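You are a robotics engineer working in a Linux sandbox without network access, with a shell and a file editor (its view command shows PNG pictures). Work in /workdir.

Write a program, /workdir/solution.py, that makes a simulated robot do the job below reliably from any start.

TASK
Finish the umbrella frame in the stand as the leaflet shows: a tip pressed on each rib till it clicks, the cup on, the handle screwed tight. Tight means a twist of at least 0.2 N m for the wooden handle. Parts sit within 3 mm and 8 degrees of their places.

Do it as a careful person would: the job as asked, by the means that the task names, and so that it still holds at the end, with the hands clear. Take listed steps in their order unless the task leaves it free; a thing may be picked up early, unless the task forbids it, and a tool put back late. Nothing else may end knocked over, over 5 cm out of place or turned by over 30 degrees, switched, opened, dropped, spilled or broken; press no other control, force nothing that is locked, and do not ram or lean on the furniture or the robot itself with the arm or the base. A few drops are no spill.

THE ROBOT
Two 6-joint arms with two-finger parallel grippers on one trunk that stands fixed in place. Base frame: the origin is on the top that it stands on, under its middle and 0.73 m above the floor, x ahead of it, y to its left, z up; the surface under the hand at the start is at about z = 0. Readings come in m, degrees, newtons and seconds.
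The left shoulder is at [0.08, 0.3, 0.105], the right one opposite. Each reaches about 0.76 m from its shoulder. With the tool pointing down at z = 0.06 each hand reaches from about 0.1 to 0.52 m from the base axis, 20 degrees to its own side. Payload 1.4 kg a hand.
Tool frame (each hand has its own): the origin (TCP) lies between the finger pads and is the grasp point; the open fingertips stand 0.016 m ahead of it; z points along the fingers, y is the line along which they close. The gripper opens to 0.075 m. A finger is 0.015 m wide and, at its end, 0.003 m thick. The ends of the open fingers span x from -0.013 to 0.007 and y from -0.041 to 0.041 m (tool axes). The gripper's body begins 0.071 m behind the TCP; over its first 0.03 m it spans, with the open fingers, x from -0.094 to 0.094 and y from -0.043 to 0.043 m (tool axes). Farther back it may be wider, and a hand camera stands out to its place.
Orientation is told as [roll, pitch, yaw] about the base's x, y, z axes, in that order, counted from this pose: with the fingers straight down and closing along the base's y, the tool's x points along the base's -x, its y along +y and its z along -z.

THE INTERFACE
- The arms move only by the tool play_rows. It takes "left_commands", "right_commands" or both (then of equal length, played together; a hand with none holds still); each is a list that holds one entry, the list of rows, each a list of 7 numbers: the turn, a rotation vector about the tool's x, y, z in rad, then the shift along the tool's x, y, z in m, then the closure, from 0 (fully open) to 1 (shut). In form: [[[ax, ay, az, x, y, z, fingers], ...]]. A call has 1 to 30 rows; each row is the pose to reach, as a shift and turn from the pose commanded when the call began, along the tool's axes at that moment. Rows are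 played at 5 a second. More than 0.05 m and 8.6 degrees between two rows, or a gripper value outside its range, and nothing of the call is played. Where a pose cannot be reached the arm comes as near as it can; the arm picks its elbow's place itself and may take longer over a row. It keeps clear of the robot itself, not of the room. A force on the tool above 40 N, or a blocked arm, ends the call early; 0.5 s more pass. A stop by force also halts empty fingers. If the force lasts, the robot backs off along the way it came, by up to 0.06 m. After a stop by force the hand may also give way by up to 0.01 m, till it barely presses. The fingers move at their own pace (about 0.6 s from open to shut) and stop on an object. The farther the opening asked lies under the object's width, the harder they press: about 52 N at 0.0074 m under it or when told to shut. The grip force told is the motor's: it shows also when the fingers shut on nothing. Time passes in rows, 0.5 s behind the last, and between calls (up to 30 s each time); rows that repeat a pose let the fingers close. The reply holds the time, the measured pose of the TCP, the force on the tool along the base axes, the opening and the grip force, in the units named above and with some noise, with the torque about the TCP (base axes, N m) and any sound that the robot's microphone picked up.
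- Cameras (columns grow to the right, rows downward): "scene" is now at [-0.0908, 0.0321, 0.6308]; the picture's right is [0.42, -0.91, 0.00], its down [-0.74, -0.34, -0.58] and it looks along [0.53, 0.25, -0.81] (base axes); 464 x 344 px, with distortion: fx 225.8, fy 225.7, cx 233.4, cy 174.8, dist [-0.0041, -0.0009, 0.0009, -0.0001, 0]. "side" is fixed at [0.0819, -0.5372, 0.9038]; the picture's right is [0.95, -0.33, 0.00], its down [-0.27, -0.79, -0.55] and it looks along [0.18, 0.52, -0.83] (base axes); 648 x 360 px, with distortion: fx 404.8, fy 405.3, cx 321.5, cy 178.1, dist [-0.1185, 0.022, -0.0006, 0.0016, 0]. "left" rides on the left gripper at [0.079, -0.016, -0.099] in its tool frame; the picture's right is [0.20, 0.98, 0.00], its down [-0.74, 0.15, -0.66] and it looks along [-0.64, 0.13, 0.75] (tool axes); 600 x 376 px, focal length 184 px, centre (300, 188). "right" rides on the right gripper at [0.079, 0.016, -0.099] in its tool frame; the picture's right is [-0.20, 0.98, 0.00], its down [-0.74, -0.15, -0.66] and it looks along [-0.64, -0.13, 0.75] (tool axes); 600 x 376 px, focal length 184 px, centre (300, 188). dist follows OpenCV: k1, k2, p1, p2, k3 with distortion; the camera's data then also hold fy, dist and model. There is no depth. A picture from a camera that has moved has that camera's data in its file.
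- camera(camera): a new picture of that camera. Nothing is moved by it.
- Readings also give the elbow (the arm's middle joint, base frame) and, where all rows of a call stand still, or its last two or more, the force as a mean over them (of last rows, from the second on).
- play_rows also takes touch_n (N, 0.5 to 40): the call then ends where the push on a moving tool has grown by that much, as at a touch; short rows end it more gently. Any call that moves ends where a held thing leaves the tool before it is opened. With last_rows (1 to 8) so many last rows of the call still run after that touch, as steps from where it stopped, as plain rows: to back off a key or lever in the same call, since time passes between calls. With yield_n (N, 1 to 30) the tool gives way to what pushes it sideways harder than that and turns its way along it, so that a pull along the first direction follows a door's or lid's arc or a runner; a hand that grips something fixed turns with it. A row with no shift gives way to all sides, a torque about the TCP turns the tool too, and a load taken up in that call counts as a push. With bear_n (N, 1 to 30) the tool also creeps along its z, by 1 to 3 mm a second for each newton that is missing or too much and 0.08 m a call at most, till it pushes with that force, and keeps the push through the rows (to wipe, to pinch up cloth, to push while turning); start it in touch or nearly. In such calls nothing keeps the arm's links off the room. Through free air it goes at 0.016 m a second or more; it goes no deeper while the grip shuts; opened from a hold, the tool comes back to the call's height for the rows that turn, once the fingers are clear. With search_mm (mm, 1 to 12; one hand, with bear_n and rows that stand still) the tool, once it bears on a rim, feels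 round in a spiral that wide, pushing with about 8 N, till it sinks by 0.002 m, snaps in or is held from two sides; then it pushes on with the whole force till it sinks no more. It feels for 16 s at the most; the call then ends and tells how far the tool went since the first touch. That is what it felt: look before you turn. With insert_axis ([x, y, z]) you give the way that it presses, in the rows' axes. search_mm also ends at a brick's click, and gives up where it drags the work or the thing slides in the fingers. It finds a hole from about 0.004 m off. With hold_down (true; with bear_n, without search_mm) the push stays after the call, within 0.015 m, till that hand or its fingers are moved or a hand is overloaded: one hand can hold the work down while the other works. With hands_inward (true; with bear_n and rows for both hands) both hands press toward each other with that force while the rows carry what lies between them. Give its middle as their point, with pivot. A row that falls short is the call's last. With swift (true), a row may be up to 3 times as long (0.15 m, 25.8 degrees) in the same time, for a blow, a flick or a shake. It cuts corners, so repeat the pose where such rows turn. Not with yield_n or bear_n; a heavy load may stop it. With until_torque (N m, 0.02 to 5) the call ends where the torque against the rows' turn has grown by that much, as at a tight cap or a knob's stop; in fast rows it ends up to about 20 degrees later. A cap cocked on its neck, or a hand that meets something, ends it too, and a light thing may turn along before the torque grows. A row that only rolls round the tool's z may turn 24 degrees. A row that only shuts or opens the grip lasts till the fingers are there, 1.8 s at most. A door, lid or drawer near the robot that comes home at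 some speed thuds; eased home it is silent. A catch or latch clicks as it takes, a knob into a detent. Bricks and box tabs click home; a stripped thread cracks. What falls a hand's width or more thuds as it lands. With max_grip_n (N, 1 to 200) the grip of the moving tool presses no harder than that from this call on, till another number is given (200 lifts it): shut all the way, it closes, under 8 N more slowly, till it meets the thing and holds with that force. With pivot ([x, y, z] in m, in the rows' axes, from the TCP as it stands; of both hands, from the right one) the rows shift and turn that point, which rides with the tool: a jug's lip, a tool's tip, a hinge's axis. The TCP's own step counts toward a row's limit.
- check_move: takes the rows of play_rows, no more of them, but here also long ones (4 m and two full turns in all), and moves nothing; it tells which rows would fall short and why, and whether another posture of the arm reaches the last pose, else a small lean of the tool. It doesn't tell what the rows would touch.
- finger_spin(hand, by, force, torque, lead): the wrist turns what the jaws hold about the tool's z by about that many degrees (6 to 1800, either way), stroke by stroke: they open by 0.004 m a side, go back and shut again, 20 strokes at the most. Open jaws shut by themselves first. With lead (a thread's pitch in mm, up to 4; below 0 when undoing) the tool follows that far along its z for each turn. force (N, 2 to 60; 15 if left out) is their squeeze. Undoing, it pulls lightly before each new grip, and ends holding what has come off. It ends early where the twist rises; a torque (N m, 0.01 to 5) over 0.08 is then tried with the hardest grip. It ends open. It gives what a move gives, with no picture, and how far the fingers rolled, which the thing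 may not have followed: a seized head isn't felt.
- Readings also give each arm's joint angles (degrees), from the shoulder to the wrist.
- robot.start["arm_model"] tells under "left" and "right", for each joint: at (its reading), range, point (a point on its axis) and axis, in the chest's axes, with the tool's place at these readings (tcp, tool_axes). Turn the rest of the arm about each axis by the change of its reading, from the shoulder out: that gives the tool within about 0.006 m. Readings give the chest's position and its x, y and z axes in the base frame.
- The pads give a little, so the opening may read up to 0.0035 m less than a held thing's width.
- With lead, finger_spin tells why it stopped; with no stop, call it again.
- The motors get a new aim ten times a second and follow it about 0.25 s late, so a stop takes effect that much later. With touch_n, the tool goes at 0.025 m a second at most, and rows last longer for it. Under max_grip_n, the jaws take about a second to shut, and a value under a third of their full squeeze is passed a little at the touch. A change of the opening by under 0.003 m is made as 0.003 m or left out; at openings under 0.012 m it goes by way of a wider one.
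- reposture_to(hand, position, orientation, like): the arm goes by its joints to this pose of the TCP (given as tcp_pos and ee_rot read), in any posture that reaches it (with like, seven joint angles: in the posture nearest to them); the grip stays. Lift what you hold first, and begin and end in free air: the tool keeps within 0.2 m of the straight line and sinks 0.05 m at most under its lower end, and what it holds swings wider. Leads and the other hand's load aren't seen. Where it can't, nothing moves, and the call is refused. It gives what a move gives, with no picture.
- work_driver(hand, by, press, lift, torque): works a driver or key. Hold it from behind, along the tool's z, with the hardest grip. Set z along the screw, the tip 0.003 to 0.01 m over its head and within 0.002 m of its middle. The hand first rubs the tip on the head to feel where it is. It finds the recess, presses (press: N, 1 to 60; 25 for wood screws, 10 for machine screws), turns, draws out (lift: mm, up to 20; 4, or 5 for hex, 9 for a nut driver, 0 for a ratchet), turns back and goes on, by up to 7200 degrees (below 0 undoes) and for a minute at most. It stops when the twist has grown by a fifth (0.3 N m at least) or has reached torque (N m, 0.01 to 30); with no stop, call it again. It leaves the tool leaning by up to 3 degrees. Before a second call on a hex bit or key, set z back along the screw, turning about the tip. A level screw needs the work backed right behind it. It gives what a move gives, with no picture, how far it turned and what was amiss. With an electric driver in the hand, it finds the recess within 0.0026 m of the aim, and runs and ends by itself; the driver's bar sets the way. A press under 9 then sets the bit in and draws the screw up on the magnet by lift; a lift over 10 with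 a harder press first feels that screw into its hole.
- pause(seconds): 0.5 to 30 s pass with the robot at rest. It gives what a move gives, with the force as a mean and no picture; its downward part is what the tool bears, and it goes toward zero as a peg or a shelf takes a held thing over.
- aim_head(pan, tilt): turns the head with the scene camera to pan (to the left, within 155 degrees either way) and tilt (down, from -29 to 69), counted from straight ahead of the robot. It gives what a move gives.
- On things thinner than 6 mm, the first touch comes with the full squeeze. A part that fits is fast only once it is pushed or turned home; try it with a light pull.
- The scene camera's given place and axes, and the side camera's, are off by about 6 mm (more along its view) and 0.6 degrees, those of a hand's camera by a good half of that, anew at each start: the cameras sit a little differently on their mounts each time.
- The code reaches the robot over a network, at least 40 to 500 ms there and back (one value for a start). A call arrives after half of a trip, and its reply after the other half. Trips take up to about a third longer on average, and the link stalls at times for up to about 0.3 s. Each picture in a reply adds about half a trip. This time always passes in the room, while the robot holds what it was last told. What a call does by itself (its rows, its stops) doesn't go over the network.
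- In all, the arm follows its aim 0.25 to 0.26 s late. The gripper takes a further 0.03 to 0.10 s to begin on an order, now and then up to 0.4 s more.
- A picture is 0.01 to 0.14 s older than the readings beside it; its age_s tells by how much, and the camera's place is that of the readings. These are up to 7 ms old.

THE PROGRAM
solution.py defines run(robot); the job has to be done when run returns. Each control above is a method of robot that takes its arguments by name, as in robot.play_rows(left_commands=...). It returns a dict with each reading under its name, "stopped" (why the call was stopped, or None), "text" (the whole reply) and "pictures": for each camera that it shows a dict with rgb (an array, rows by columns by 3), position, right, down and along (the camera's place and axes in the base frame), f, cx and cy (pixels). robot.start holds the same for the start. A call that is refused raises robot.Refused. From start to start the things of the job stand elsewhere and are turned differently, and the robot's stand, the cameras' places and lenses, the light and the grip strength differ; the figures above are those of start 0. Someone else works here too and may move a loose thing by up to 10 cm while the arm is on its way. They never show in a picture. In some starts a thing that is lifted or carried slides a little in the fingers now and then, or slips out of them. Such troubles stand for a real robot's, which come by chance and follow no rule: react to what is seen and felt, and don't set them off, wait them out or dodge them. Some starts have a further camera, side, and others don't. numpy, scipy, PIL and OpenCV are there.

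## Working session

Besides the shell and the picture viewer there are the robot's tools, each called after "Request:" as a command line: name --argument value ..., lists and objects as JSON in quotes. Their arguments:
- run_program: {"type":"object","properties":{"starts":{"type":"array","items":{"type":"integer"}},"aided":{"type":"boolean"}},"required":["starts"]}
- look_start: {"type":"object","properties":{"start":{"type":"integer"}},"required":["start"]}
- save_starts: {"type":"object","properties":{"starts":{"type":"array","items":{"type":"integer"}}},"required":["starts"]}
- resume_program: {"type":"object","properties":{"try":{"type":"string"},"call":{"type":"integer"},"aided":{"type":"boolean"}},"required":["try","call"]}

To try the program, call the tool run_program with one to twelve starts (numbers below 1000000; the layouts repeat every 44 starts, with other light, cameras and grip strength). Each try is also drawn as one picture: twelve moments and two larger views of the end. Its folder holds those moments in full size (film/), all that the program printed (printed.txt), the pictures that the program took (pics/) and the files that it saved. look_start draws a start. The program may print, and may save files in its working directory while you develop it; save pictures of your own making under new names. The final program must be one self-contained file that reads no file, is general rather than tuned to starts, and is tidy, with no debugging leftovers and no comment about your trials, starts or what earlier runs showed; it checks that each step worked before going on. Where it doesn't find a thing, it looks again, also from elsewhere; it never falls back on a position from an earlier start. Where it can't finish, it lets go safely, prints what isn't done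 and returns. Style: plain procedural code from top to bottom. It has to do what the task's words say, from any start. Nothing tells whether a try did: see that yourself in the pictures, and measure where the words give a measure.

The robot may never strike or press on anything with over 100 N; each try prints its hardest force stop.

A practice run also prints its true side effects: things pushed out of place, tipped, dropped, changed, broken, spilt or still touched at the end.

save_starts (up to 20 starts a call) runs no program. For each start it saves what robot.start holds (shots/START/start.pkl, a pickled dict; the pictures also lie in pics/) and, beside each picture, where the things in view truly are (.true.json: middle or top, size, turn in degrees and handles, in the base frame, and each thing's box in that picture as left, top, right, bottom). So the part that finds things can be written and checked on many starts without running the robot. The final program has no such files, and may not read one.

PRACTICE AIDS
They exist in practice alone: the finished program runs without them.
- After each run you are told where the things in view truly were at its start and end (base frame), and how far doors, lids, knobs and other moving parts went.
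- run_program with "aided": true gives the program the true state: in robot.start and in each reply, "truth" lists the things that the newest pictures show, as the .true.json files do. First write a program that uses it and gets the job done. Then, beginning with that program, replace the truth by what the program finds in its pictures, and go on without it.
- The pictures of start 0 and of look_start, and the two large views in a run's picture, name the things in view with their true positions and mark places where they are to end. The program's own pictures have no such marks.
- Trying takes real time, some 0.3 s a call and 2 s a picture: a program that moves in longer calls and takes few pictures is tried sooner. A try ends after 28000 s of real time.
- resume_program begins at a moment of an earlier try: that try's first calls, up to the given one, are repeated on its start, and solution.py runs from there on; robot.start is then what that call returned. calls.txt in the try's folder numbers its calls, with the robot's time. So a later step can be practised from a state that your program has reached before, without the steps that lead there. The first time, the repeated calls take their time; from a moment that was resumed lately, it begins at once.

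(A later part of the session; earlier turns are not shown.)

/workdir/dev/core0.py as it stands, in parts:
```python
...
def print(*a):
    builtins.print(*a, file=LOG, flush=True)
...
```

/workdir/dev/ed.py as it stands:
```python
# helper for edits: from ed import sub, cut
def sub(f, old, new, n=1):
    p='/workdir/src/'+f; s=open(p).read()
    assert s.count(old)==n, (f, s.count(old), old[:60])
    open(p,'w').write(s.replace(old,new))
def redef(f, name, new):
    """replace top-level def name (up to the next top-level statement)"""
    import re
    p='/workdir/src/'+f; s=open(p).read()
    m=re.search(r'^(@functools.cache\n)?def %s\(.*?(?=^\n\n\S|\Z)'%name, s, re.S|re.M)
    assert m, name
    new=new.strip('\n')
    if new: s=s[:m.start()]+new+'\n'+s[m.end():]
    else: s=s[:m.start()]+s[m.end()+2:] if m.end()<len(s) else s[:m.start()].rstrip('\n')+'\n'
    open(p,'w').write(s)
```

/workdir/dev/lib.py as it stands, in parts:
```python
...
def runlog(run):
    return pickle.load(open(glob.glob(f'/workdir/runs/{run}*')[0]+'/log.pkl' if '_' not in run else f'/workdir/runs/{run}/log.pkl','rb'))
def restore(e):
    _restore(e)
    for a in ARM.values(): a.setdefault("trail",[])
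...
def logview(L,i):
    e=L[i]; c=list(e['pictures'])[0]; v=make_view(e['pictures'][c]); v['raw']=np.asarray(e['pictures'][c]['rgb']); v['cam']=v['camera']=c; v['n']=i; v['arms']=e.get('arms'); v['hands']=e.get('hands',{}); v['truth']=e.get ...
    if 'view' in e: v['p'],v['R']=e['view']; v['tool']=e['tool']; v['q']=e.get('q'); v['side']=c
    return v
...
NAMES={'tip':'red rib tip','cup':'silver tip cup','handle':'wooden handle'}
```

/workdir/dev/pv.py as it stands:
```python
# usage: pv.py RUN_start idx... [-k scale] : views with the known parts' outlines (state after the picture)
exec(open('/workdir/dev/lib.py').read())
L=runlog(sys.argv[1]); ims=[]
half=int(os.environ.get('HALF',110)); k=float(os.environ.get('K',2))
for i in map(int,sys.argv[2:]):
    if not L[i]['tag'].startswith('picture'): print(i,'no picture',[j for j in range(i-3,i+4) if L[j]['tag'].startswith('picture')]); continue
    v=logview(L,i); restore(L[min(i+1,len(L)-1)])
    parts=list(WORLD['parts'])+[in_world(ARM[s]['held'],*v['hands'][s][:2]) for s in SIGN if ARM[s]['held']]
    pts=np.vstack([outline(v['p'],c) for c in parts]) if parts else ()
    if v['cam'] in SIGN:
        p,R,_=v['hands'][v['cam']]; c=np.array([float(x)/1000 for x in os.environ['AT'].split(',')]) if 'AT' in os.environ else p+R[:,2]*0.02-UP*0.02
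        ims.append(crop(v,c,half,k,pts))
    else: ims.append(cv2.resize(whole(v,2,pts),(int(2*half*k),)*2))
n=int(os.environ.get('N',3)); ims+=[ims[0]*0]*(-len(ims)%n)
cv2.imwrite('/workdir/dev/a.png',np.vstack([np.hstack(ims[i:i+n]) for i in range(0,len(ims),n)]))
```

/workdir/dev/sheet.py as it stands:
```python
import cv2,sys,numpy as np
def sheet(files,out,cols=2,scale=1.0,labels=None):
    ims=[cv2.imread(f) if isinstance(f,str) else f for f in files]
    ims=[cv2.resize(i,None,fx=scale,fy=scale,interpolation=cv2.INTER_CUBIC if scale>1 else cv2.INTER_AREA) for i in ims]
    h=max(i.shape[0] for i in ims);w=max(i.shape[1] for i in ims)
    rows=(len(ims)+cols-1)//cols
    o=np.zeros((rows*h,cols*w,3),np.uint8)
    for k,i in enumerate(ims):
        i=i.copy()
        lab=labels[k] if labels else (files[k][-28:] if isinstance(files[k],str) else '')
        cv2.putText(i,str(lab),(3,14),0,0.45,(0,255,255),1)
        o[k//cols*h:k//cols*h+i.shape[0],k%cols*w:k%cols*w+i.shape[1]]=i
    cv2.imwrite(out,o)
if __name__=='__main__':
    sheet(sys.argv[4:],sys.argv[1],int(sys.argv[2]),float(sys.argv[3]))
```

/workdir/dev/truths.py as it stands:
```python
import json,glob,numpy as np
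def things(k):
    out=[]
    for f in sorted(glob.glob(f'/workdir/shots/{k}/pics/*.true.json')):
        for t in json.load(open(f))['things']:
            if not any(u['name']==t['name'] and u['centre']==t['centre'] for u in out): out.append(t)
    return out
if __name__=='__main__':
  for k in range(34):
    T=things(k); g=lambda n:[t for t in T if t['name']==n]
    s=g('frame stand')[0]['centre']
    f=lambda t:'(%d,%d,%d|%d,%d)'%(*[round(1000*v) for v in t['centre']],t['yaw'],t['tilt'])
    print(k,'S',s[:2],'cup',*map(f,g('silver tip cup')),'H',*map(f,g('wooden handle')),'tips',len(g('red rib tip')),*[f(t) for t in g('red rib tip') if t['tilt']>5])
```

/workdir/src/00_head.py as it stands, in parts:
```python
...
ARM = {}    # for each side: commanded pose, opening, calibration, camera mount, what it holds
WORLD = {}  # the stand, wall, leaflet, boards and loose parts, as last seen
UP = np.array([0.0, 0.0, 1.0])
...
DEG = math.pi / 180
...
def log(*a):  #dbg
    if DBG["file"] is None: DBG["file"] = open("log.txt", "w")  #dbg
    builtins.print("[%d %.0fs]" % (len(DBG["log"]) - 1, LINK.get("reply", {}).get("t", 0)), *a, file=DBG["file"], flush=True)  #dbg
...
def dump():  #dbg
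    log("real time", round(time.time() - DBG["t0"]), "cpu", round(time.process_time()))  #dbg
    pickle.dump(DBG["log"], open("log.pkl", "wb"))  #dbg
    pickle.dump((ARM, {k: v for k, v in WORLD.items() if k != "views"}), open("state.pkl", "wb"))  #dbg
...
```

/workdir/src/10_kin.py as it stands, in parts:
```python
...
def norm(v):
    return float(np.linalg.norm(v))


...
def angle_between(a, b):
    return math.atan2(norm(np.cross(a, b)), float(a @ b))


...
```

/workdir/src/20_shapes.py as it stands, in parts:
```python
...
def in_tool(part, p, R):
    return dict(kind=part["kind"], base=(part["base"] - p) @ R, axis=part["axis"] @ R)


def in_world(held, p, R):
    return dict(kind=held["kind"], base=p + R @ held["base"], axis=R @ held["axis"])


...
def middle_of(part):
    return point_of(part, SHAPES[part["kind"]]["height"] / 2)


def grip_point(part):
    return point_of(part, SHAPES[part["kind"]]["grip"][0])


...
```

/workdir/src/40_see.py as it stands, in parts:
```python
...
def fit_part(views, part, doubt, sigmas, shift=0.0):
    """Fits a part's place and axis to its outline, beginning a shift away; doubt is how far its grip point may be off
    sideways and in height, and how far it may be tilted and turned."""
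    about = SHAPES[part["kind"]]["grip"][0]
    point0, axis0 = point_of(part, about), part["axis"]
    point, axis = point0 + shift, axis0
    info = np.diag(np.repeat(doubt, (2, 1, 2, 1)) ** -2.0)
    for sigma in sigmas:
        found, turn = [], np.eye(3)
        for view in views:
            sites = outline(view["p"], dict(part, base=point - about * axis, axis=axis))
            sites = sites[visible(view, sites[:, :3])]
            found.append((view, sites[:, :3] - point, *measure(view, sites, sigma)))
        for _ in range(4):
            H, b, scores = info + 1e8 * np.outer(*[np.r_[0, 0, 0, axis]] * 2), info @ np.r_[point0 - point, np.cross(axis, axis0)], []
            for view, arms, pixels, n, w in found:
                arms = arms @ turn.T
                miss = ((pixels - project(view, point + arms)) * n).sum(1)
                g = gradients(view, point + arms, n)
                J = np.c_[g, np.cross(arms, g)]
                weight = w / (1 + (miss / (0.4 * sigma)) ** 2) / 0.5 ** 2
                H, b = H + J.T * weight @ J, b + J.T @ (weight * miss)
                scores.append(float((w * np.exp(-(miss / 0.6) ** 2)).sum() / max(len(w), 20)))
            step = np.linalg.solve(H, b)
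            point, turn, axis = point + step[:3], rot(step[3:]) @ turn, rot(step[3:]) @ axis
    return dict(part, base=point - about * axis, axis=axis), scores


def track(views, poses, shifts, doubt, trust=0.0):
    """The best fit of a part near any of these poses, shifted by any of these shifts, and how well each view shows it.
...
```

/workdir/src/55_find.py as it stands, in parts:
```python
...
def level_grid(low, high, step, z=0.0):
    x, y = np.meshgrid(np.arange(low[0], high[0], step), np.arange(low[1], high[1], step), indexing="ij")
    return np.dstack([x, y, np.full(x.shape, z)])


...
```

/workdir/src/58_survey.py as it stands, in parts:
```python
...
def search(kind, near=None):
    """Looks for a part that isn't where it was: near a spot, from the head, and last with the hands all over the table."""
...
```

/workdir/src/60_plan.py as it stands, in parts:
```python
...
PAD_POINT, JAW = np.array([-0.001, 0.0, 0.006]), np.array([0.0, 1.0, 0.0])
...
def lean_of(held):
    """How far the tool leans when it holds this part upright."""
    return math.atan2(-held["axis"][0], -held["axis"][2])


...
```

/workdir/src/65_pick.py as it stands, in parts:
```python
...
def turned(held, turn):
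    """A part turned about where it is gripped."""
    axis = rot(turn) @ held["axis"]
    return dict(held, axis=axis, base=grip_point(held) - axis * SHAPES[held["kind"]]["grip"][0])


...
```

View /workdir/dev/a.png

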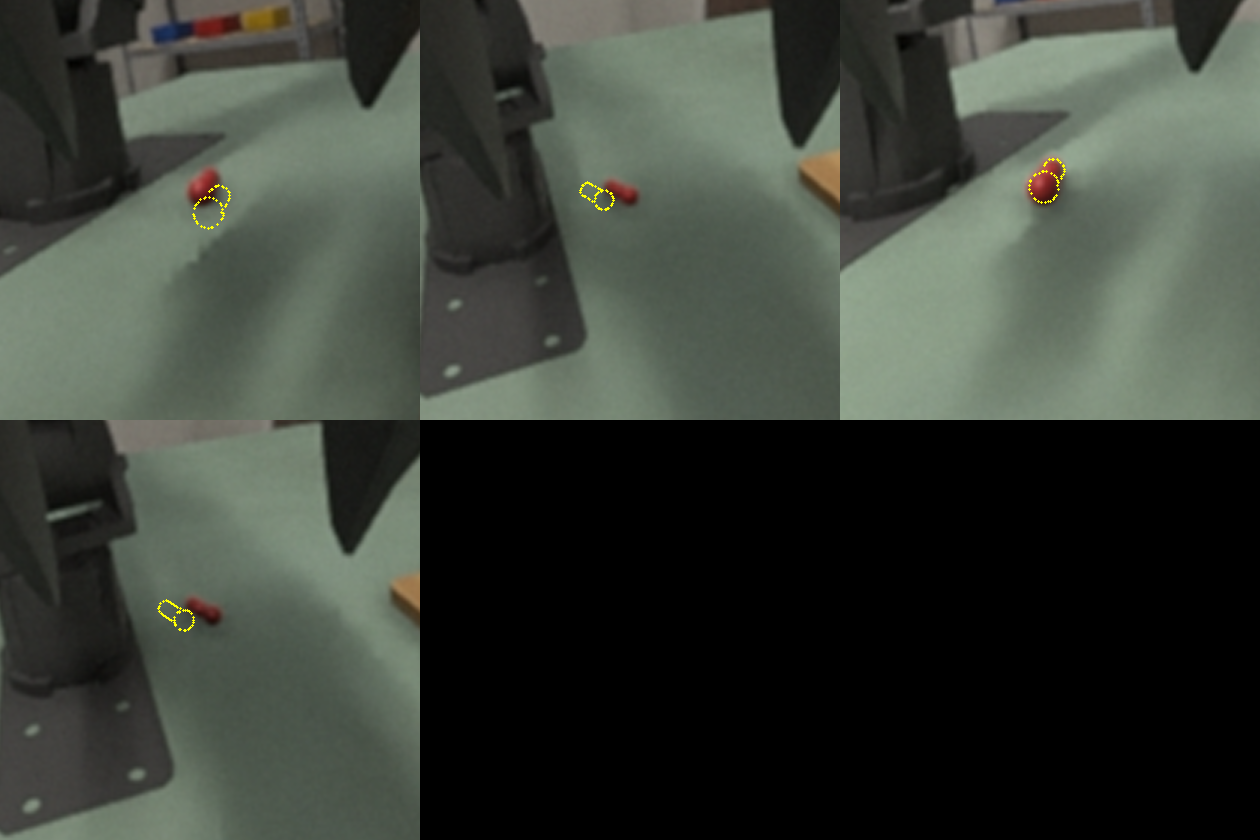

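```bash
cd /workdir && cat > dev/lost.py <<'E'
import glob,re,sys,collections
import numpy as np
st=collections.Counter(); 
for f in sorted(glob.glob('/workdir/runs/0[345]*_start*/log.txt')):
    n=int(f.split('/')[-2][:3])
    if n<33: continue
    pick=None; k=0
    for l in open(f):
        if ' PICK ' in l: cand=l
        if 'between: miss' in l: pick=cand; miss=l.split('miss')[1].strip(); t0=int(l.split()[1].rstrip('s]'))
        if pick and (' hover ' in l or 'SET DOWN' in l) and not pick.endswith('#'):
            m=re.search(r'PICK (\w+).*skew (-?\d+) lean (-?\d+) open ([\d.]+)',pick); key=(m[1],abs(int(m[2])), 'tight' if float(m[4])<22 else 'roomy', 'neg' if int(m[3])<0 else 'pos'); st[key]+=1; pick+='#'; k+=1
        if ' LOST ' in l and pick:
            m=re.search(r'PICK (\w+).*skew (-?\d+) lean (-?\d+) open ([\d.]+)',pick)
            print(f.split('/')[-2],l.split()[0],'carry',k,m.groups(),miss,'after',int(l.split()[1].rstrip('s]'))-t0,'s',l.split('LOST')[1].strip())
for k in sorted(st): print(k,st[k])
E
python3 dev/lost.py
```

```text
035_start14 [427 carry 8 ('tip', '0', '72', '19.6') [-1.5  0.   0. ] after 44 s right [ 378.  -102.4  215.5]
035_start15 [315 carry 6 ('tip', '0', '72', '19.6') [-0.2  0.8 -1. ] after 51 s right [ 372.5 -151.   168. ]
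035_start3 [336 carry 6 ('tip', '0', '72', '19.6') [-1.6 -0.2 -0.2] after 38 s right [ 434.4 -143.4  189.3]
035_start8 [458 carry 9 ('tip', '0', '62', '31.6') [ 0.5 -1.  -0.5] after 8 s right [438.6 -24.2 228.6]
035_start8 [575 carry 11 ('cup', '-13', '40', '48.0') [-0.2 -0.3  0. ] after 6 s left [514.  145.   62.1]
037_start14 [546 carry 9 ('tip', '0', '-92', '31.6') [2.  0.3 0.2] after 13 s left [128.  136.2  29.5]
038_start18 [121 carry 2 ('tip', '0', '40', '31.6') [ 1.5 -0.5  0.6] after 7 s right [197.8 272.3 243.1]
039_start31 [846 carry 12 ('handle', '0', '91', '52.0') [ 0.6  1.1 -0.1] after 7 s right [ 420.2 -200.2  113.5]
039_start33 [463 carry 8 ('tip', '0', '-41', '31.6') [-2.2  1.2  1.1] after 16 s left [568.   64.1 298.4]
048_start46 [391 carry 7 ('tip', '0', '-152', '31.6') [1.4 1.8 0.2] after 12 s left [363.  311.1  67.5]
049_start54 [154 carry 3 ('tip', '0', '40', '31.6') [-0.6 -1.5 -0.1] after 9 s left [407.7 111.9 318.5]
049_start54 [587 carry 10 ('tip', '-54', '-40', '45.1') [-0.1 -0.1  0. ] after 11 s left [619.   93.6 189.1]
050_start65 [606 carry 8 ('tip', '13', '67', '18.3') [ 0.3  0.8 -0.3] after 10 s left [286.2  71.  253.6]
050_start69 [521 carry 7 ('tip', '90', '-5', '48.6') [ 0.8 -0.3  0.1] after 16 s left [295.  293.8 177.2]
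050_start76 [412 carry 8 ('tip', '13', '67', '18.3') [ 0.3  0.8 -0.3] after 20 s left [430.3  26.1 223.6]
('cup', 0, 'roomy', 'pos') 62
('cup', 13, 'roomy', 'pos') 5
('handle', 0, 'roomy', 'neg') 9
('handle', 0, 'roomy', 'pos') 57
('handle', 13, 'roomy', 'pos') 7
('handle', 90, 'roomy', 'pos') 4
('tip', 0, 'roomy', 'neg') 40
('tip', 0, 'roomy', 'pos') 534
('tip', 0, 'tight', 'neg') 5
('tip', 0, 'tight', 'pos') 17
('tip', 13, 'roomy', 'neg') 5
('tip', 13, 'roomy', 'pos') 39
('tip', 13, 'tight', 'pos') 14
('tip', 54, 'roomy', 'neg') 2
('tip', 54, 'roomy', 'pos') 1
('tip', 66, 'roomy', 'pos') 2
('tip', 78, 'roomy', 'neg') 1
('tip', 78, 'roomy', 'pos') 1
('tip', 90, 'roomy', 'neg') 11
('tip', 90, 'roomy', 'pos') 18
('tip', 90, 'tight', 'pos') 1
('tip', 102, 'roomy', 'neg') 2
('tip', 102, 'roomy', 'pos') 5
('tip', 114, 'roomy', 'neg') 1
('tip', 114, 'roomy', 'pos') 1
```

```bash
cd /workdir && cat > dev/ytool.py <<'E'
import glob,re,sys,collections
import numpy as np
rows=[]
num=lambda s:[float(x) for x in s.split()]
for f in sorted(glob.glob('/workdir/runs/0[45]*_start*/log.txt')):
    n=int(f.split('/')[-2][:3])
    if n<43: continue
    kind=None
    for l in open(f):
        m=re.search(r' PICK (\w+).* (left|right) merit',l)
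        if m: kind,side=m[1],m[2]
        m=re.search(r'held \[(.*?)\] \[(.*?)\] \[(.*?)\] in tool \[(.*?)\] (-?\d+) \| true \[(.*?)\]',l)
        if m and kind: rows.append((f.split('/')[-2],int(l[1:].split()[0]),kind,side,num(m[1]),num(m[3]),num(m[4]),int(m[5]),num(m[6])))
print(len(rows))
for kind in ('tip','cup','handle'):
  for name,sel in (('neg',lambda a:a<-10),('steep',lambda a:-10<=a<50),('flat',lambda a:a>=50)):
    r=[x for x in rows if x[2]==kind and sel(x[7]) and np.hypot(*x[8][:2])<20]
    if not r: continue
    y=np.array([x[6][1] for x in r]); e=np.array([np.hypot(*x[8][:2]) for x in r]); s=np.array([x[5] for x in r])
    print(kind,name,len(r),'y pct',np.percentile(y,[0.5,5,50,95,99.5]).round(1),'err',np.percentile(e,[50,90,99]).round(1),'own score',np.percentile(s[:,0],[1,10,50]).round(2),'other',np.percentile(s[:,1],[1,10,50]).round(2))
c=collections.Counter((x[0],x[2],x[7]//10*10) for x in rows if abs(x[6][1])>2.2)
print(c)
# per start and side: spread of y
d=collections.defaultdict(list)
for x in rows:
    if x[2]=='tip' and x[5][0]>0.3: d[x[0],x[3]].append(x[6][1])
print('means',np.percentile([np.median(v) for v in d.values()],[0,5,50,95,100]).round(1),'std',np.percentile([np.std(v) for v in d.values() if len(v)>3],[50,95]).round(2))
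E
python3 dev/ytool.py
```

```text
1430
tip neg 63 y pct [-5.3 -4.3  0.2  1.4  3.5] err [0.7 3.8 5.4] own score [0.1  0.19 0.28] other [0.2  0.39 0.62]
tip steep 552 y pct [-1.9 -1.1  0.2  1.9  2.9] err [0.5 1.1 3.9] own score [0.23 0.29 0.41] other [0.19 0.26 0.48]
tip flat 521 y pct [-3.8 -1.7  0.2  2.1  6.6] err [0.6 1.6 4.9] own score [0.13 0.27 0.48] other [0.19 0.37 0.53]
cup steep 109 y pct [-1.7 -1.1 -0.1  0.8  1.2] err [0.5 0.9 1.9] own score [0.3  0.34 0.42] other [0.23 0.31 0.4 ]
handle neg 22 y pct [-0.8 -0.5  0.   0.4  0.7] err [1.3 2.3 2.7] own score [0.24 0.28 0.32] other [0.33 0.43 0.48]
handle steep 5 y pct [-0.5 -0.5 -0.2 -0.1 -0.1] err [0.4 0.9 0.9] own score [0.38 0.4  0.43] other [0.34 0.37 0.42]
handle flat 158 y pct [-4.9 -2.   0.   1.   2.4] err [ 0.8  4.3 15.7] own score [0.11 0.23 0.46] other [0.11 0.25 0.51]
Counter({('050_start74', 'tip', -50): 9, ('043_start26', 'tip', 70): 5, ('050_start69', 'handle', 70): 5, ('050_start73', 'tip', 40): 4, ('043_start26', 'tip', 60): 3, ('049_start60', 'tip', 30): 3, ('043_start26', 'tip', 80): 2, ('048_start46', 'tip', 70): 2, ('048_start48', 'tip', 40): 2, ('049_start57', 'tip', 30): 2, ('049_start58', 'tip', 30): 2, ('049_start62', 'tip', 80): 2, ('050_start64', 'tip', 80): 2, ('043_start1', 'tip', 90): 1, ('043_start26', 'tip', 30): 1, ('043_start70', 'tip', 80): 1, ('043_start70', 'tip', 100): 1, ('043_start75', 'tip', -60): 1, ('043_start75', 'tip', 80): 1, ('043_start75', 'handle', 90): 1, ('048_start46', 'tip', 30): 1, ('048_start46', 'tip', 60): 1, ('048_start48', 'tip', 70): 1, ('048_start50', 'tip', 60): 1, ('048_start51', 'tip', 100): 1, ('048_start52', 'handle', 80): 1, ('048_start89', 'tip', 100): 1, ('049_start53', 'tip', 30): 1, ('049_start53', 'tip', 40): 1, ('049_start56', 'tip', 60): 1, ('049_start56',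 'tip', 70): 1, ('049_start57', 'tip', 70): 1, ('049_start57', 'tip', 80): 1, ('049_start57', 'tip', 60): 1, ('049_start59', 'tip', 90): 1, ('049_start61', 'tip', 30): 1, ('049_start61', 'tip', 60): 1, ('049_start61', 'tip', 80): 1, ('050_start67', 'tip', 70): 1, ('050_start68', 'handle', 100): 1, ('050_start69', 'tip', 40): 1, ('050_start69', 'tip', 80): 1, ('050_start73', 'tip', 90): 1})
means [-1.4 -1.2  0.1  0.7  0.9] std [0.66 1.25]
```

```bash
cd /workdir/dev && python3 - <<'E'
exec(open('/workdir/dev/lib.py').read())
for run,a,b in (('050_start65',600,607),('050_start76',399,412),('050_start69',515,522),('049_start54',149,155)):
    L=runlog(run); print(run)
    for i in range(a,b):
        e=L[i]
        if 'left_grip_width' in e:
            t=[x for x in e.get('truth',[]) if 'rib tip' in x['name']]
            p=np.array(e['left_tcp_pos']); t=min(t,key=lambda x:norm(np.array(x['centre'])-p)) if t else None
            print(i,e['tag'][:12],round(e['t'],1),e['left_grip_width'],e['left_grasp_force'],p,e.get('heard'),(e.get('stopped') or '')[:40])
        else: print(i,e['tag'][:20])
    del L
E
```

```text
050_start65
600 move 954.7 0.0177 0.1 [0.1388 0.2888 0.0239] None 
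601 picture left
602 move 956.4 0.0095 57.1 [0.1388 0.289  0.0238] None 
603 move 957.6 0.0095 56.7 [0.1394 0.289  0.0387] None 
604 move 959.0 0.0095 56.8 [0.1377 0.3035 0.0657] None 
605 check
606 move 964.6 0.0 43.6 [0.2834 0.0721 0.2534] None stopped in row 23 (left hand): the held 
050_start76
399 move 614.0 0.0178 0.0 [0.0738 0.0383 0.0207] None 
400 picture left
401 move 615.7 0.0092 57.1 [0.0735 0.0383 0.0207] None 
402 move 616.9 0.0092 56.8 [0.0745 0.0384 0.0381] None 
403 move 618.4 0.0092 57.3 [0.0753 0.045  0.0635] None 
404 check
405 move 623.6 0.009 57.6 [0.4309 0.0245 0.2417] None 
406 move 625.3 0.009 57.2 [0.4321 0.0234 0.2216] None 
407 move 626.4 0.009 56.9 [0.4321 0.0233 0.2212] None 
408 check
409 move 630.1 0.0 43.6 [0.4318 0.0233 0.2209] None stopped in row 12 (left hand): the held 
410 move 631.0 0.0 43.4 [0.4318 0.0233 0.2209] None 
411 check
050_start69
515 move 955.0 0.0486 0.1 [0.1118 0.1554 0.0218] None 
516 picture left
517 move 957.5 0.0096 52.3 [0.1137 0.1518 0.0209] None 
518 move 959.0 0.0096 52.2 [0.1142 0.1503 0.0364] None 
519 move 960.7 0.0096 51.4 [0.1105 0.1577 0.0625] None 
520 check
521 move 970.9 0.0 36.1 [0.2965 0.2944 0.1787] thud stopped in row 30 (left hand): the held 
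049_start54
149 picture left
150 move 283.1 0.0095 59.0 [0.357  0.2446 0.0388] None 
151 move 284.6 0.0095 59.1 [0.3585 0.2454 0.055 ] None 
152 move 286.3 0.0095 59.2 [0.3597 0.2459 0.0789] None 
153 check
154 move 290.1 0.0 45.5 [0.4066 0.1151 0.3135] thud stopped in row 12 (left hand): the held 
```

```bash
cd /workdir/dev && grep camera ../runs/050_start65/calls.txt | awk -F: '$1>=606 && $1<=660' | cut -d' ' -f1 | tr '\n' ' '; AT=390,26,40 HALF=90 K=2.3 python3 pv.py 050_start65 629 632 637 640 645 648
```

```text
64 614 620 624 627 632 637 640 643 648 653 656 659 629 no picture [627, 632]
645 no picture [643, 648]
```

View /workdir/dev/a.png

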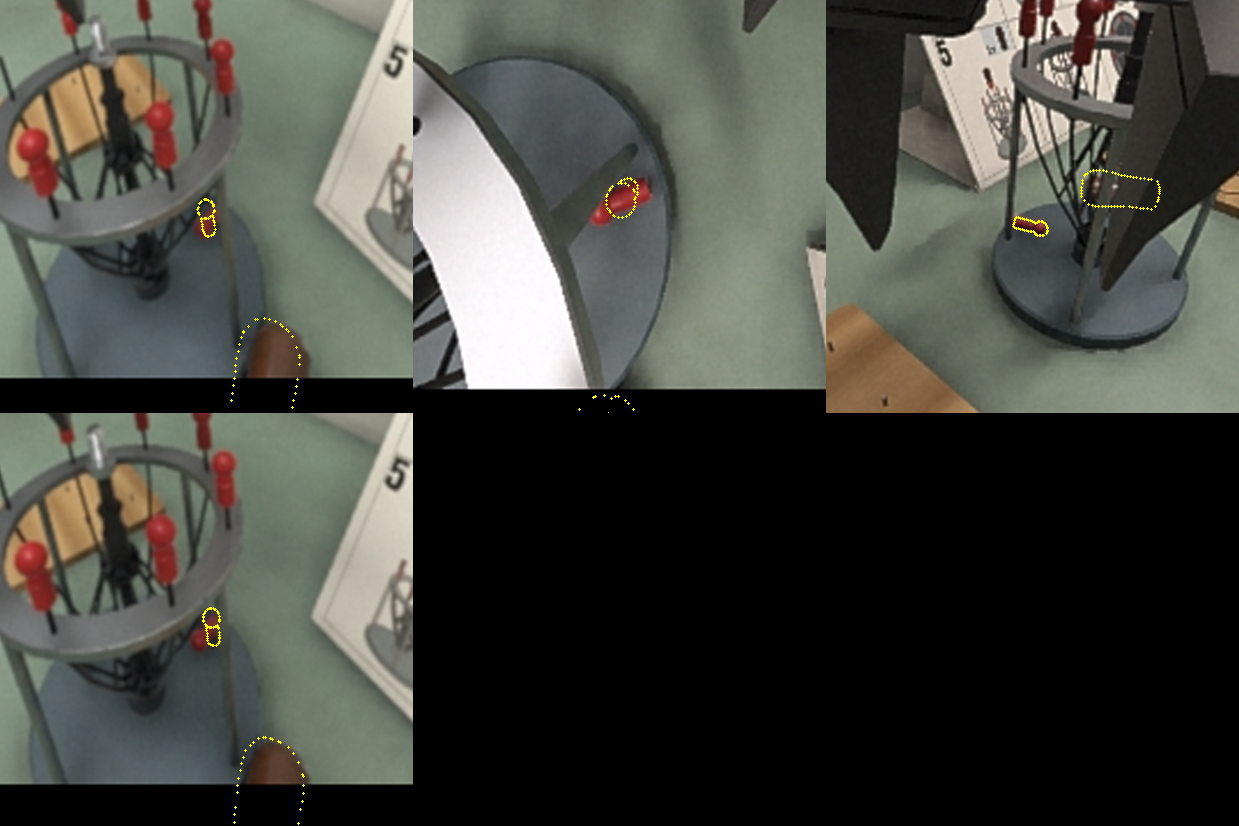

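```bash
cd /workdir/dev && HALF=45 K=4.5 AT=382,112,205 python3 pv.py 050_start74 298 302 306 309 307 310 356 360 363
```

```text
(no output)
```

View /workdir/dev/a.png

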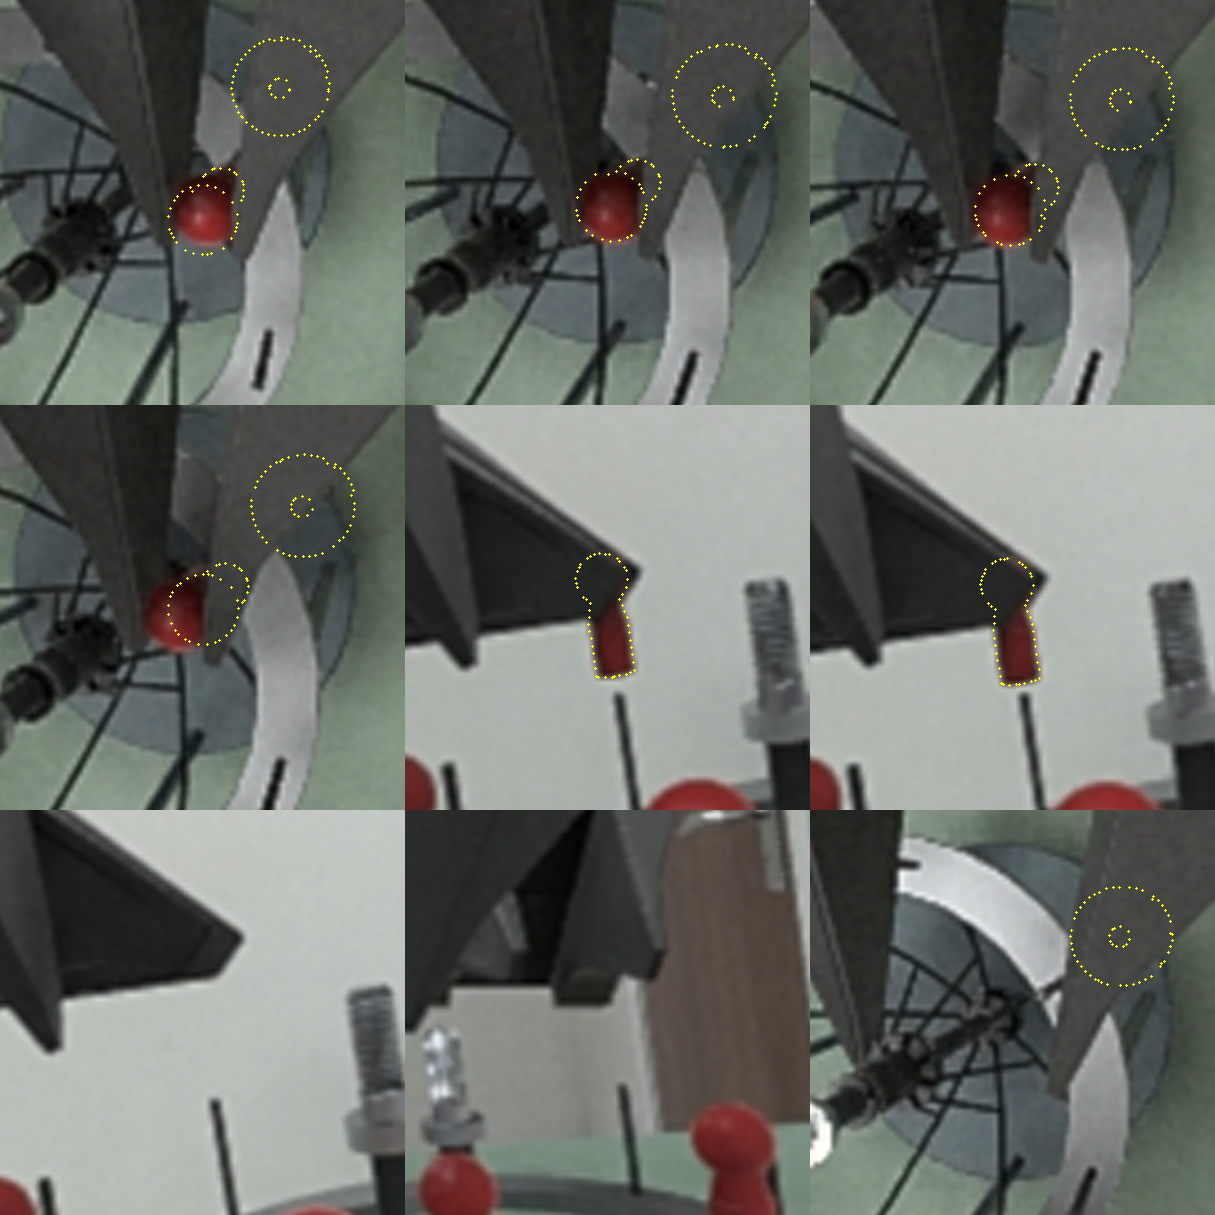

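```bash
cd /workdir/dev && grep -n "#dbg" ../src/45_look.py | cut -c1-260; sed -n 20,50p ../src/70_fit.py; df -h /workdir | tail -1; du -sh ../runs
```

```text
8:    note("picture " + camera, reply)  #dbg
12:    view["n"] = len(DBG["log"]) - 1; DBG["log"][-1].update(arms=view["arms"], hands=view["hands"])  #dbg
21:    log("mount", side, mm(fitted["p"]), round(score, 2))  #dbg
30:    DBG["log"][view["n"]].update(view=(view["p"], view["R"]), tool=(p, R), q=q)  #dbg
54:    log("locate", side, round(score, 2), mm(fitted["tool"][0] - view["tool"][0]), np.round(np.degrees(rotvec(fitted["R"] @ view["R"].T)), 1))  #dbg
55:    DBG["log"][view["n"]].update(view=(fitted["p"], fitted["R"]), tool=fitted["tool"], score=score)  #dbg
74:    DBG["follow"] = (turn / DEG, shift, scores)  #dbg
77:    log("   STAND", round(turn / DEG, 1), mm(shift))  #dbg
def measure_held(side, target, afresh):
    """Measures with both hands' cameras, against the stand, where the held part is; tells whether both saw it.
    Its axis is measured only afresh, and changed the less the more it is trusted."""
    (own, other), held = look_from_both(side), ARM[side]["held"]
    if not other:
        return False
    for view in filter(None, (own, other) if afresh else ()):
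        learn_from(view)
    own = own or look(side)
    p, R = own["tool"]
    hand = {side: (p, R, LINK["reply"][side + "_grip_width"])}
    views = [dict(view, target=target, hands=view["hands"] | hand) for view in (own, other)]
    turns, reach, tilt = [0 * JAW], 0.004, 0.03
    if afresh:
        turns += [JAW * a * DEG for a in (-32, -24, -16, -8, 8, 16, 24, 32)] + [np.cross(JAW, held["axis"]) * a * DEG for a in (-10, 10)]
        reach, tilt = 0.007, 0.025 if held["trust"] > 0.25 else 0.1
    shifts = level_grid((-reach, -reach), (reach * 1.01, reach * 1.01), 0.001).reshape(-1, 3)[:, [0, 2, 1]] @ R.T
    part, scores = track(views, [in_world(turned(held, turn), p, R) for turn in turns], shifts, (0.004, 0.004, tilt, tilt), held["trust"])
    log("   held", mm(part["base"] - top_of(target)), part["axis"], np.round(scores, 2), "in tool", mm(grip_point(in_tool(part, *tool(side)))), round(lean_of(in_tool(part, *tool(side))) / DEG), "| true", truth_error(part))  #dbg
    if scores[0] < 0.06 or scores[1] < 0.12:
        return False
    seen, entry = in_tool(part, *tool(side)), SHAPES[part["kind"]]["mouth"] + 0.003
    axis = (seen if afresh else held)["axis"]
    held.update(axis=axis, base=point_of(seen, entry) - entry * axis)
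    return True


def hover(side):
    """Brings the held part over one of its open places; returns that place and the hand's heading, or None."""
    held = ARM[side]["held"]
    options = [(min(merit, 0.7) + 0.1 * merit + 0.5 * hardness(target), target, yaw) for target in open_targets(held["kind"])
/dev/vda        252G   20G   62G  25% /
18G	../runs
```

```bash
cd /workdir/dev && python3 - <<'E'
import sys; sys.path.insert(0,'/workdir/dev')
from ed import sub
sub('40_see.py','''    sideways and in height, and how far it may be tilted and turned."""''','''    sideways and in height, and how far it may be tilted and turned. Between shut pads it can hardly be off along their jaw."""''')
sub('40_see.py','''    info = np.diag(np.repeat(doubt, (2, 1, 2, 1)) ** -2.0)
    for sigma in sigmas:
        found, turn''','''    info = np.diag(np.repeat(doubt, (2, 1, 2, 1)) ** -2.0) + np.outer(*[np.r_[part.get("jaw", 0 * UP) / 0.0005, 0, 0, 0]] * 2)
    for sigma in sigmas:
        found, turn''')
E
cat > h1.py <<'E'
# replay of measure_held: usage h1.py out runs...
exec(open('/workdir/dev/lib.py').read())
def log(*a): pass
def variant(name, views, held, p, R, afresh):
    turns, reach, tilt = [0 * JAW], 0.004, 0.03
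    if afresh:
        turns += [JAW * a * DEG for a in (-32, -24, -16, -8, 8, 16, 24, 32)] + [np.cross(JAW, held["axis"]) * a * DEG for a in (-10, 10)]
        reach, tilt = 0.007, 0.025 if held["trust"] > 0.25 else 0.1
    shifts = level_grid((-reach, -reach), (reach * 1.01, reach * 1.01), 0.001).reshape(-1, 3)[:, [0, 2, 1]] @ R.T
    if name != 'old': held = dict(held, base=held["base"] - JAW * grip_point(held))
    poses = [in_world(turned(held, turn), p, R) for turn in turns]
    if name == 'jaw': poses = [dict(x, jaw=R[:, 1]) for x in poses]
    return track(views, poses, shifts, (0.004, 0.004, tilt, tilt), held["trust"])
out=[]
for run in sys.argv[2:]:
    L=runlog(run); stand0=None
    for e in L:
        for t in e.get('truth',[]):
            if t['name']=='frame stand' : e['stand0']=stand0=np.array(t['centre'])*[1,1,0]
        e['stand0']=stand0
    target=None
    for l in open(f'/workdir/runs/{run}/log.txt'):
        m=re.search(r'(?:hover|REGRIP) (left|right) (\w+)',l)
        if m: target=m[2] if m[2]=='stud' else int(m[2])
        if '   held [' not in l: continue
        i=int(l[1:].split()[0])
        if not (L[i]['tag'].startswith('picture') and L[i-1]['tag'].startswith('picture')) or i+1>=len(L): continue
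        own,other=logview(L,i-1),logview(L,i)
        if 'score' not in L[i] or L[i].get('score',0)<0.22 or L[i-1].get('score',0)<0.22: continue
        side=own['cam']; restore(L[i+1]); after=ARM[side]['held']; restore(L[i]); held=ARM[side]['held']
        if held is None: continue
        afresh=after is None or not np.allclose(after['axis'],held['axis'])
        p,R=own['tool']; hand={side:(p,R,own['hands'][side][2])}
        views=[dict(v,target=target,hands=v['hands']|hand) for v in (own,other)]
        ts=[t for t in L[i].get('truth',[])+L[i-1].get('truth',[]) if t['name']==NAMES[held['kind']]]
        if not ts: continue
        row=dict(run=run,i=i,kind=held['kind'],lean=lean_of(held)/DEG,afresh=afresh)
        for name in os.environ.get('V','old,mid,jaw').split(','):
            part,scores=variant(name,views,held,p,R,afresh)
            t=min(ts,key=lambda t:norm(np.array(t['centre'])-middle_of(part)))
            row[name]=(middle_of(part)-WORLD['stand']-(np.array(t['centre'])-L[i]['stand0']),scores,grip_point(in_tool(part,p,R)),angle_between(part['axis'],UP)/DEG-t['tilt'])
        out.append(row)
    del L
    pickle.dump(out,open(sys.argv[1],'wb'))
E
export OMP_NUM_THREADS=1 OPENBLAS_NUM_THREADS=1
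(time python3 h1.py h1a.pkl 050_start74 050_start73 043_start26 050_start69 049_start60 048_start46 049_start57 049_start61) > h1a.out 2>&1 &
(time python3 h1.py h1b.pkl 048_start48 049_start58 049_start62 050_start64 043_start75 049_start53 049_start56 050_start68) > h1b.out 2>&1; wait; cat h1a.out h1b.out
cat > h1s.py <<'E'
import pickle,numpy as np,sys
r=pickle.load(open('h1a.pkl','rb'))+pickle.load(open('h1b.pkl','rb'))
names=[k for k in r[0] if isinstance(r[0][k],tuple)]
for kind in ('tip','cup','handle'):
  for n in names:
    x=[a[n] for a in r if a['kind']==kind and a[n][1][0]>=0.06 and a[n][1][1]>=0.12]
    e=np.array([np.hypot(*a[0][:2]) for a in x])*1000
    print(kind,n,len(x),np.percentile(e,[50,90,97,99]).round(2),(e>2).sum(),(e>3).sum(),np.mean([a[1] for a in x],0).round(3))
for a in r:
    if max(np.hypot(*a[n][0][:2]) for n in names)>0.0025: print(a['run'],a['i'],a['kind'],round(a['lean']),int(a['afresh']),*[(round(float(np.hypot(*a[n][0][:2]))*1000,1),np.round(a[n][1],2).tolist(),round(float(a[n][2][1])*1000,1)) for n in names])
E
python3 h1s.py | head -70
```

```text
real	2m10.572s
user	1m59.841s
sys	0m3.172s

real	1m46.665s
user	1m36.500s
sys	0m2.912s
tip old 560 [0.68 1.64 3.78 4.95] 41 26 [0.4   0.489]
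tip mid 558 [0.64 1.4  2.12 4.05] 21 11 [0.405 0.49 ]
tip jaw 559 [0.62 1.4  2.11 3.87] 21 10 [0.401 0.49 ]
cup old 52 [0.53 0.9  1.11 1.17] 0 0 [0.415 0.405]
cup mid 52 [0.54 0.9  1.13 1.19] 0 0 [0.415 0.406]
cup jaw 52 [0.49 0.87 1.08 1.22] 0 0 [0.411 0.408]
handle old 70 [ 0.72 13.18 15.38 17.92] 17 14 [0.405 0.487]
handle mid 65 [ 0.69 12.5  14.75 15.15] 12 9 [0.425 0.508]
handle jaw 67 [ 0.7  12.73 14.75 15.18] 14 11 [0.423 0.493]
050_start74 307 tip -49 0 (3.4, [0.06, 0.72], -3.3) (0.8, [0.26, 0.67], 0.9) (0.5, [0.25, 0.67], 0.5)
050_start74 310 tip -49 0 (5.1, [0.19, 0.75], -4.0) (0.4, [0.21, 0.69], 0.6) (1.1, [0.15, 0.7], 0.0)
050_start74 316 tip -49 0 (3.9, [0.2, 0.75], -3.8) (0.8, [0.27, 0.68], 0.8) (0.6, [0.25, 0.69], 0.5)
050_start74 320 tip -49 1 (5.9, [0.15, 0.74], -4.9) (0.4, [0.26, 0.57], 0.6) (0.3, [0.22, 0.57], 0.4)
050_start74 328 tip -47 0 (5.2, [0.12, 0.73], -4.1) (0.7, [0.21, 0.7], 0.7) (0.9, [0.19, 0.71], 0.4)
050_start74 335 tip -47 0 (4.0, [0.12, 0.74], -2.6) (0.4, [0.17, 0.72], 0.9) (1.3, [0.15, 0.72], 0.0)
050_start74 339 tip -47 0 (3.1, [0.13, 0.71], -2.2) (1.0, [0.18, 0.69], -0.2) (0.9, [0.17, 0.69], -0.1)
050_start74 346 tip -47 0 (5.1, [0.2, 0.72], -3.5) (1.9, [0.18, 0.69], -0.1) (1.8, [0.19, 0.69], -0.0)
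050_start74 351 tip -47 0 (5.0, [0.2, 0.72], -3.6) (1.7, [0.19, 0.7], -0.1) (1.6, [0.2, 0.7], -0.0)
050_start73 93 tip 41 0 (3.7, [0.47, 0.31], 0.8) (3.7, [0.47, 0.32], 0.8) (3.7, [0.4, 0.31], 0.5)
050_start73 108 tip 39 0 (3.2, [0.37, 0.29], 1.5) (0.7, [0.36, 0.54], 1.4) (0.3, [0.31, 0.51], 0.9)
043_start26 274 tip 84 0 (4.4, [0.11, 0.52], 4.9) (1.3, [0.47, 0.51], 0.9) (1.3, [0.46, 0.5], 0.6)
043_start26 277 tip 84 1 (5.3, [0.25, 0.61], 6.2) (2.1, [0.4, 0.57], 0.9) (1.9, [0.35, 0.6], 0.3)
043_start26 286 tip 77 1 (2.7, [0.17, 0.61], 5.2) (0.9, [0.46, 0.51], 0.8) (0.9, [0.44, 0.5], 0.5)
043_start26 297 tip 70 0 (2.8, [0.18, 0.56], 4.3) (0.7, [0.18, 0.57], 1.8) (1.6, [0.15, 0.4], 0.2)
043_start26 306 tip 70 1 (2.6, [0.22, 0.52], 5.6) (2.9, [0.55, 0.33], 1.1) (2.9, [0.53, 0.33], 0.6)
043_start26 311 tip 72 0 (2.6, [0.19, 0.48], 5.4) (4.2, [0.16, 0.44], -0.3) (4.1, [0.15, 0.43], -0.2)
043_start26 317 tip 72 0 (2.6, [0.27, 0.01], 5.4) (3.2, [0.23, 0.04], 0.3) (3.7, [0.22, 0.0], 0.1)
043_start26 324 tip 72 1 (3.4, [0.25, 0.17], 1.4) (3.5, [0.28, 0.07], 0.7) (4.0, [0.26, 0.06], 0.3)
050_start69 85 tip 40 0 (4.2, [0.53, 0.24], 0.9) (0.4, [0.45, 0.44], 0.4) (0.4, [0.46, 0.43], 0.3)
050_start69 104 tip 42 0 (3.6, [0.48, 0.26], 1.1) (0.5, [0.49, 0.43], 0.6) (0.4, [0.48, 0.42], 0.5)
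050_start69 328 tip 82 0 (3.2, [0.21, 0.54], 1.0) (3.2, [0.21, 0.54], 1.0) (3.0, [0.22, 0.54], 0.7)
050_start69 335 tip 82 0 (3.9, [0.22, 0.52], 1.9) (3.9, [0.23, 0.52], 1.9) (3.2, [0.11, 0.53], 1.0)
050_start69 341 tip 82 0 (4.0, [0.24, 0.5], 2.2) (0.7, [0.16, 0.55], -1.4) (0.4, [0.16, 0.55], -0.9)
050_start69 863 handle 73 1 (14.7, [0.28, 0.14], 0.8) (14.7, [0.28, 0.14], 0.8) (14.7, [0.29, 0.14], 0.6)
050_start69 870 handle 75 0 (11.4, [0.28, 0.09], 0.9) (11.4, [0.28, 0.07], 0.9) (11.4, [0.27, 0.09], 0.6)
050_start69 874 handle 75 0 (15.4, [0.28, 0.22], 0.6) (15.4, [0.28, 0.22], 0.7) (15.4, [0.29, 0.22], 0.6)
050_start69 878 handle 75 0 (9.2, [0.34, 0.03], 1.3) (9.0, [0.31, 0.07], 1.2) (9.4, [0.31, 0.06], 1.0)
050_start69 882 handle 75 1 (10.1, [0.29, 0.15], 0.9) (9.3, [0.31, 0.12], 0.8) (9.5, [0.3, 0.12], 0.7)
050_start69 888 handle 74 0 (12.1, [0.27, 0.28], 0.7) (12.1, [0.27, 0.28], 0.7) (12.1, [0.27, 0.27], 0.6)
050_start69 895 handle 74 0 (10.4, [0.27, 0.14], 0.7) (12.5, [0.31, 0.17], 0.4) (12.5, [0.29, 0.16], 0.2)
050_start69 902 handle 74 0 (12.6, [0.17, 0.18], 0.3) (12.5, [0.18, 0.2], 0.6) (12.5, [0.17, 0.18], 0.3)
050_start69 908 handle 74 1 (12.9, [0.3, 0.13], 0.4) (12.9, [0.31, 0.13], 0.4) (13.0, [0.3, 0.14], 0.3)
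050_start69 915 handle 73 0 (13.6, [0.29, 0.14], -0.2) (13.8, [0.25, 0.15], 0.1) (14.0, [0.26, 0.15], 0.3)
050_start69 920 handle 73 0 (14.4, [0.15, 0.22], -1.2) (12.0, [0.34, 0.12], 0.9) (11.9, [0.34, 0.12], 0.7)
050_start69 923 handle 73 0 (13.1, [0.15, 0.2], -2.8) (15.0, [0.28, 0.14], 0.5) (15.1, [0.27, 0.14], 0.4)
050_start69 927 handle 73 0 (12.1, [0.15, 0.19], -3.1) (13.2, [0.33, 0.14], 0.8) (13.3, [0.32, 0.14], 0.4)
050_start69 932 handle 73 0 (14.4, [0.21, 0.24], -3.0) (13.2, [0.38, 0.1], 0.9) (13.3, [0.36, 0.1], 0.5)
050_start69 935 handle 73 0 (17.0, [0.15, 0.21], -3.1) (13.4, [0.34, 0.1], 0.8) (13.5, [0.34, 0.1], 0.6)
050_start69 938 handle 73 0 (19.9, [0.15, 0.22], -5.5) (14.3, [0.28, 0.1], 0.6) (14.3, [0.29, 0.12], 0.4)
049_start60 98 tip 40 0 (4.9, [0.41, 0.24], 0.8) (4.9, [0.39, 0.24], 0.8) (4.9, [0.36, 0.25], 0.6)
049_start60 118 tip 34 0 (3.8, [0.38, 0.24], 2.0) (0.7, [0.23, 0.38], 1.4) (0.1, [0.23, 0.4], 0.6)
049_start62 105 tip 40 0 (4.1, [0.41, 0.24], 1.0) (4.1, [0.41, 0.24], 1.0) (4.1, [0.38, 0.24], 0.6)
049_start62 126 tip 40 0 (4.4, [0.38, 0.23], 1.4) (4.4, [0.39, 0.23], 1.4) (4.5, [0.34, 0.22], 0.9)
049_start62 433 tip 81 0 (4.2, [0.12, 0.37], 1.5) (5.4, [0.2, 0.37], 0.1) (5.5, [0.19, 0.38], 0.1)
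049_start62 452 tip 80 0 (1.7, [0.14, 0.33], 1.6) (4.9, [0.28, 0.31], -1.3) (4.6, [0.23, 0.31], -0.9)
049_start53 517 tip 59 1 (2.8, [0.56, 0.26], -0.8) (0.6, [0.49, 0.61], -0.5) (0.7, [0.53, 0.62], -0.3)
049_start53 521 tip 60 0 (3.1, [0.52, 0.29], -0.9) (3.2, [0.51, 0.28], -0.9) (3.1, [0.51, 0.28], -0.7)
049_start53 525 tip 60 0 (2.7, [0.49, 0.25], -0.8) (2.7, [0.49, 0.25], -0.8) (2.6, [0.51, 0.22], -0.7)
049_start53 541 tip 60 0 (2.8, [0.21, 0.27], -0.9) (2.7, [0.25, 0.28], -0.9) (3.0, [0.2, 0.24], -0.5)
049_start53 551 tip 60 0 (4.0, [0.28, 0.22], -1.2) (4.0, [0.28, 0.22], -1.2) (3.7, [0.21, 0.21], -0.7)
```

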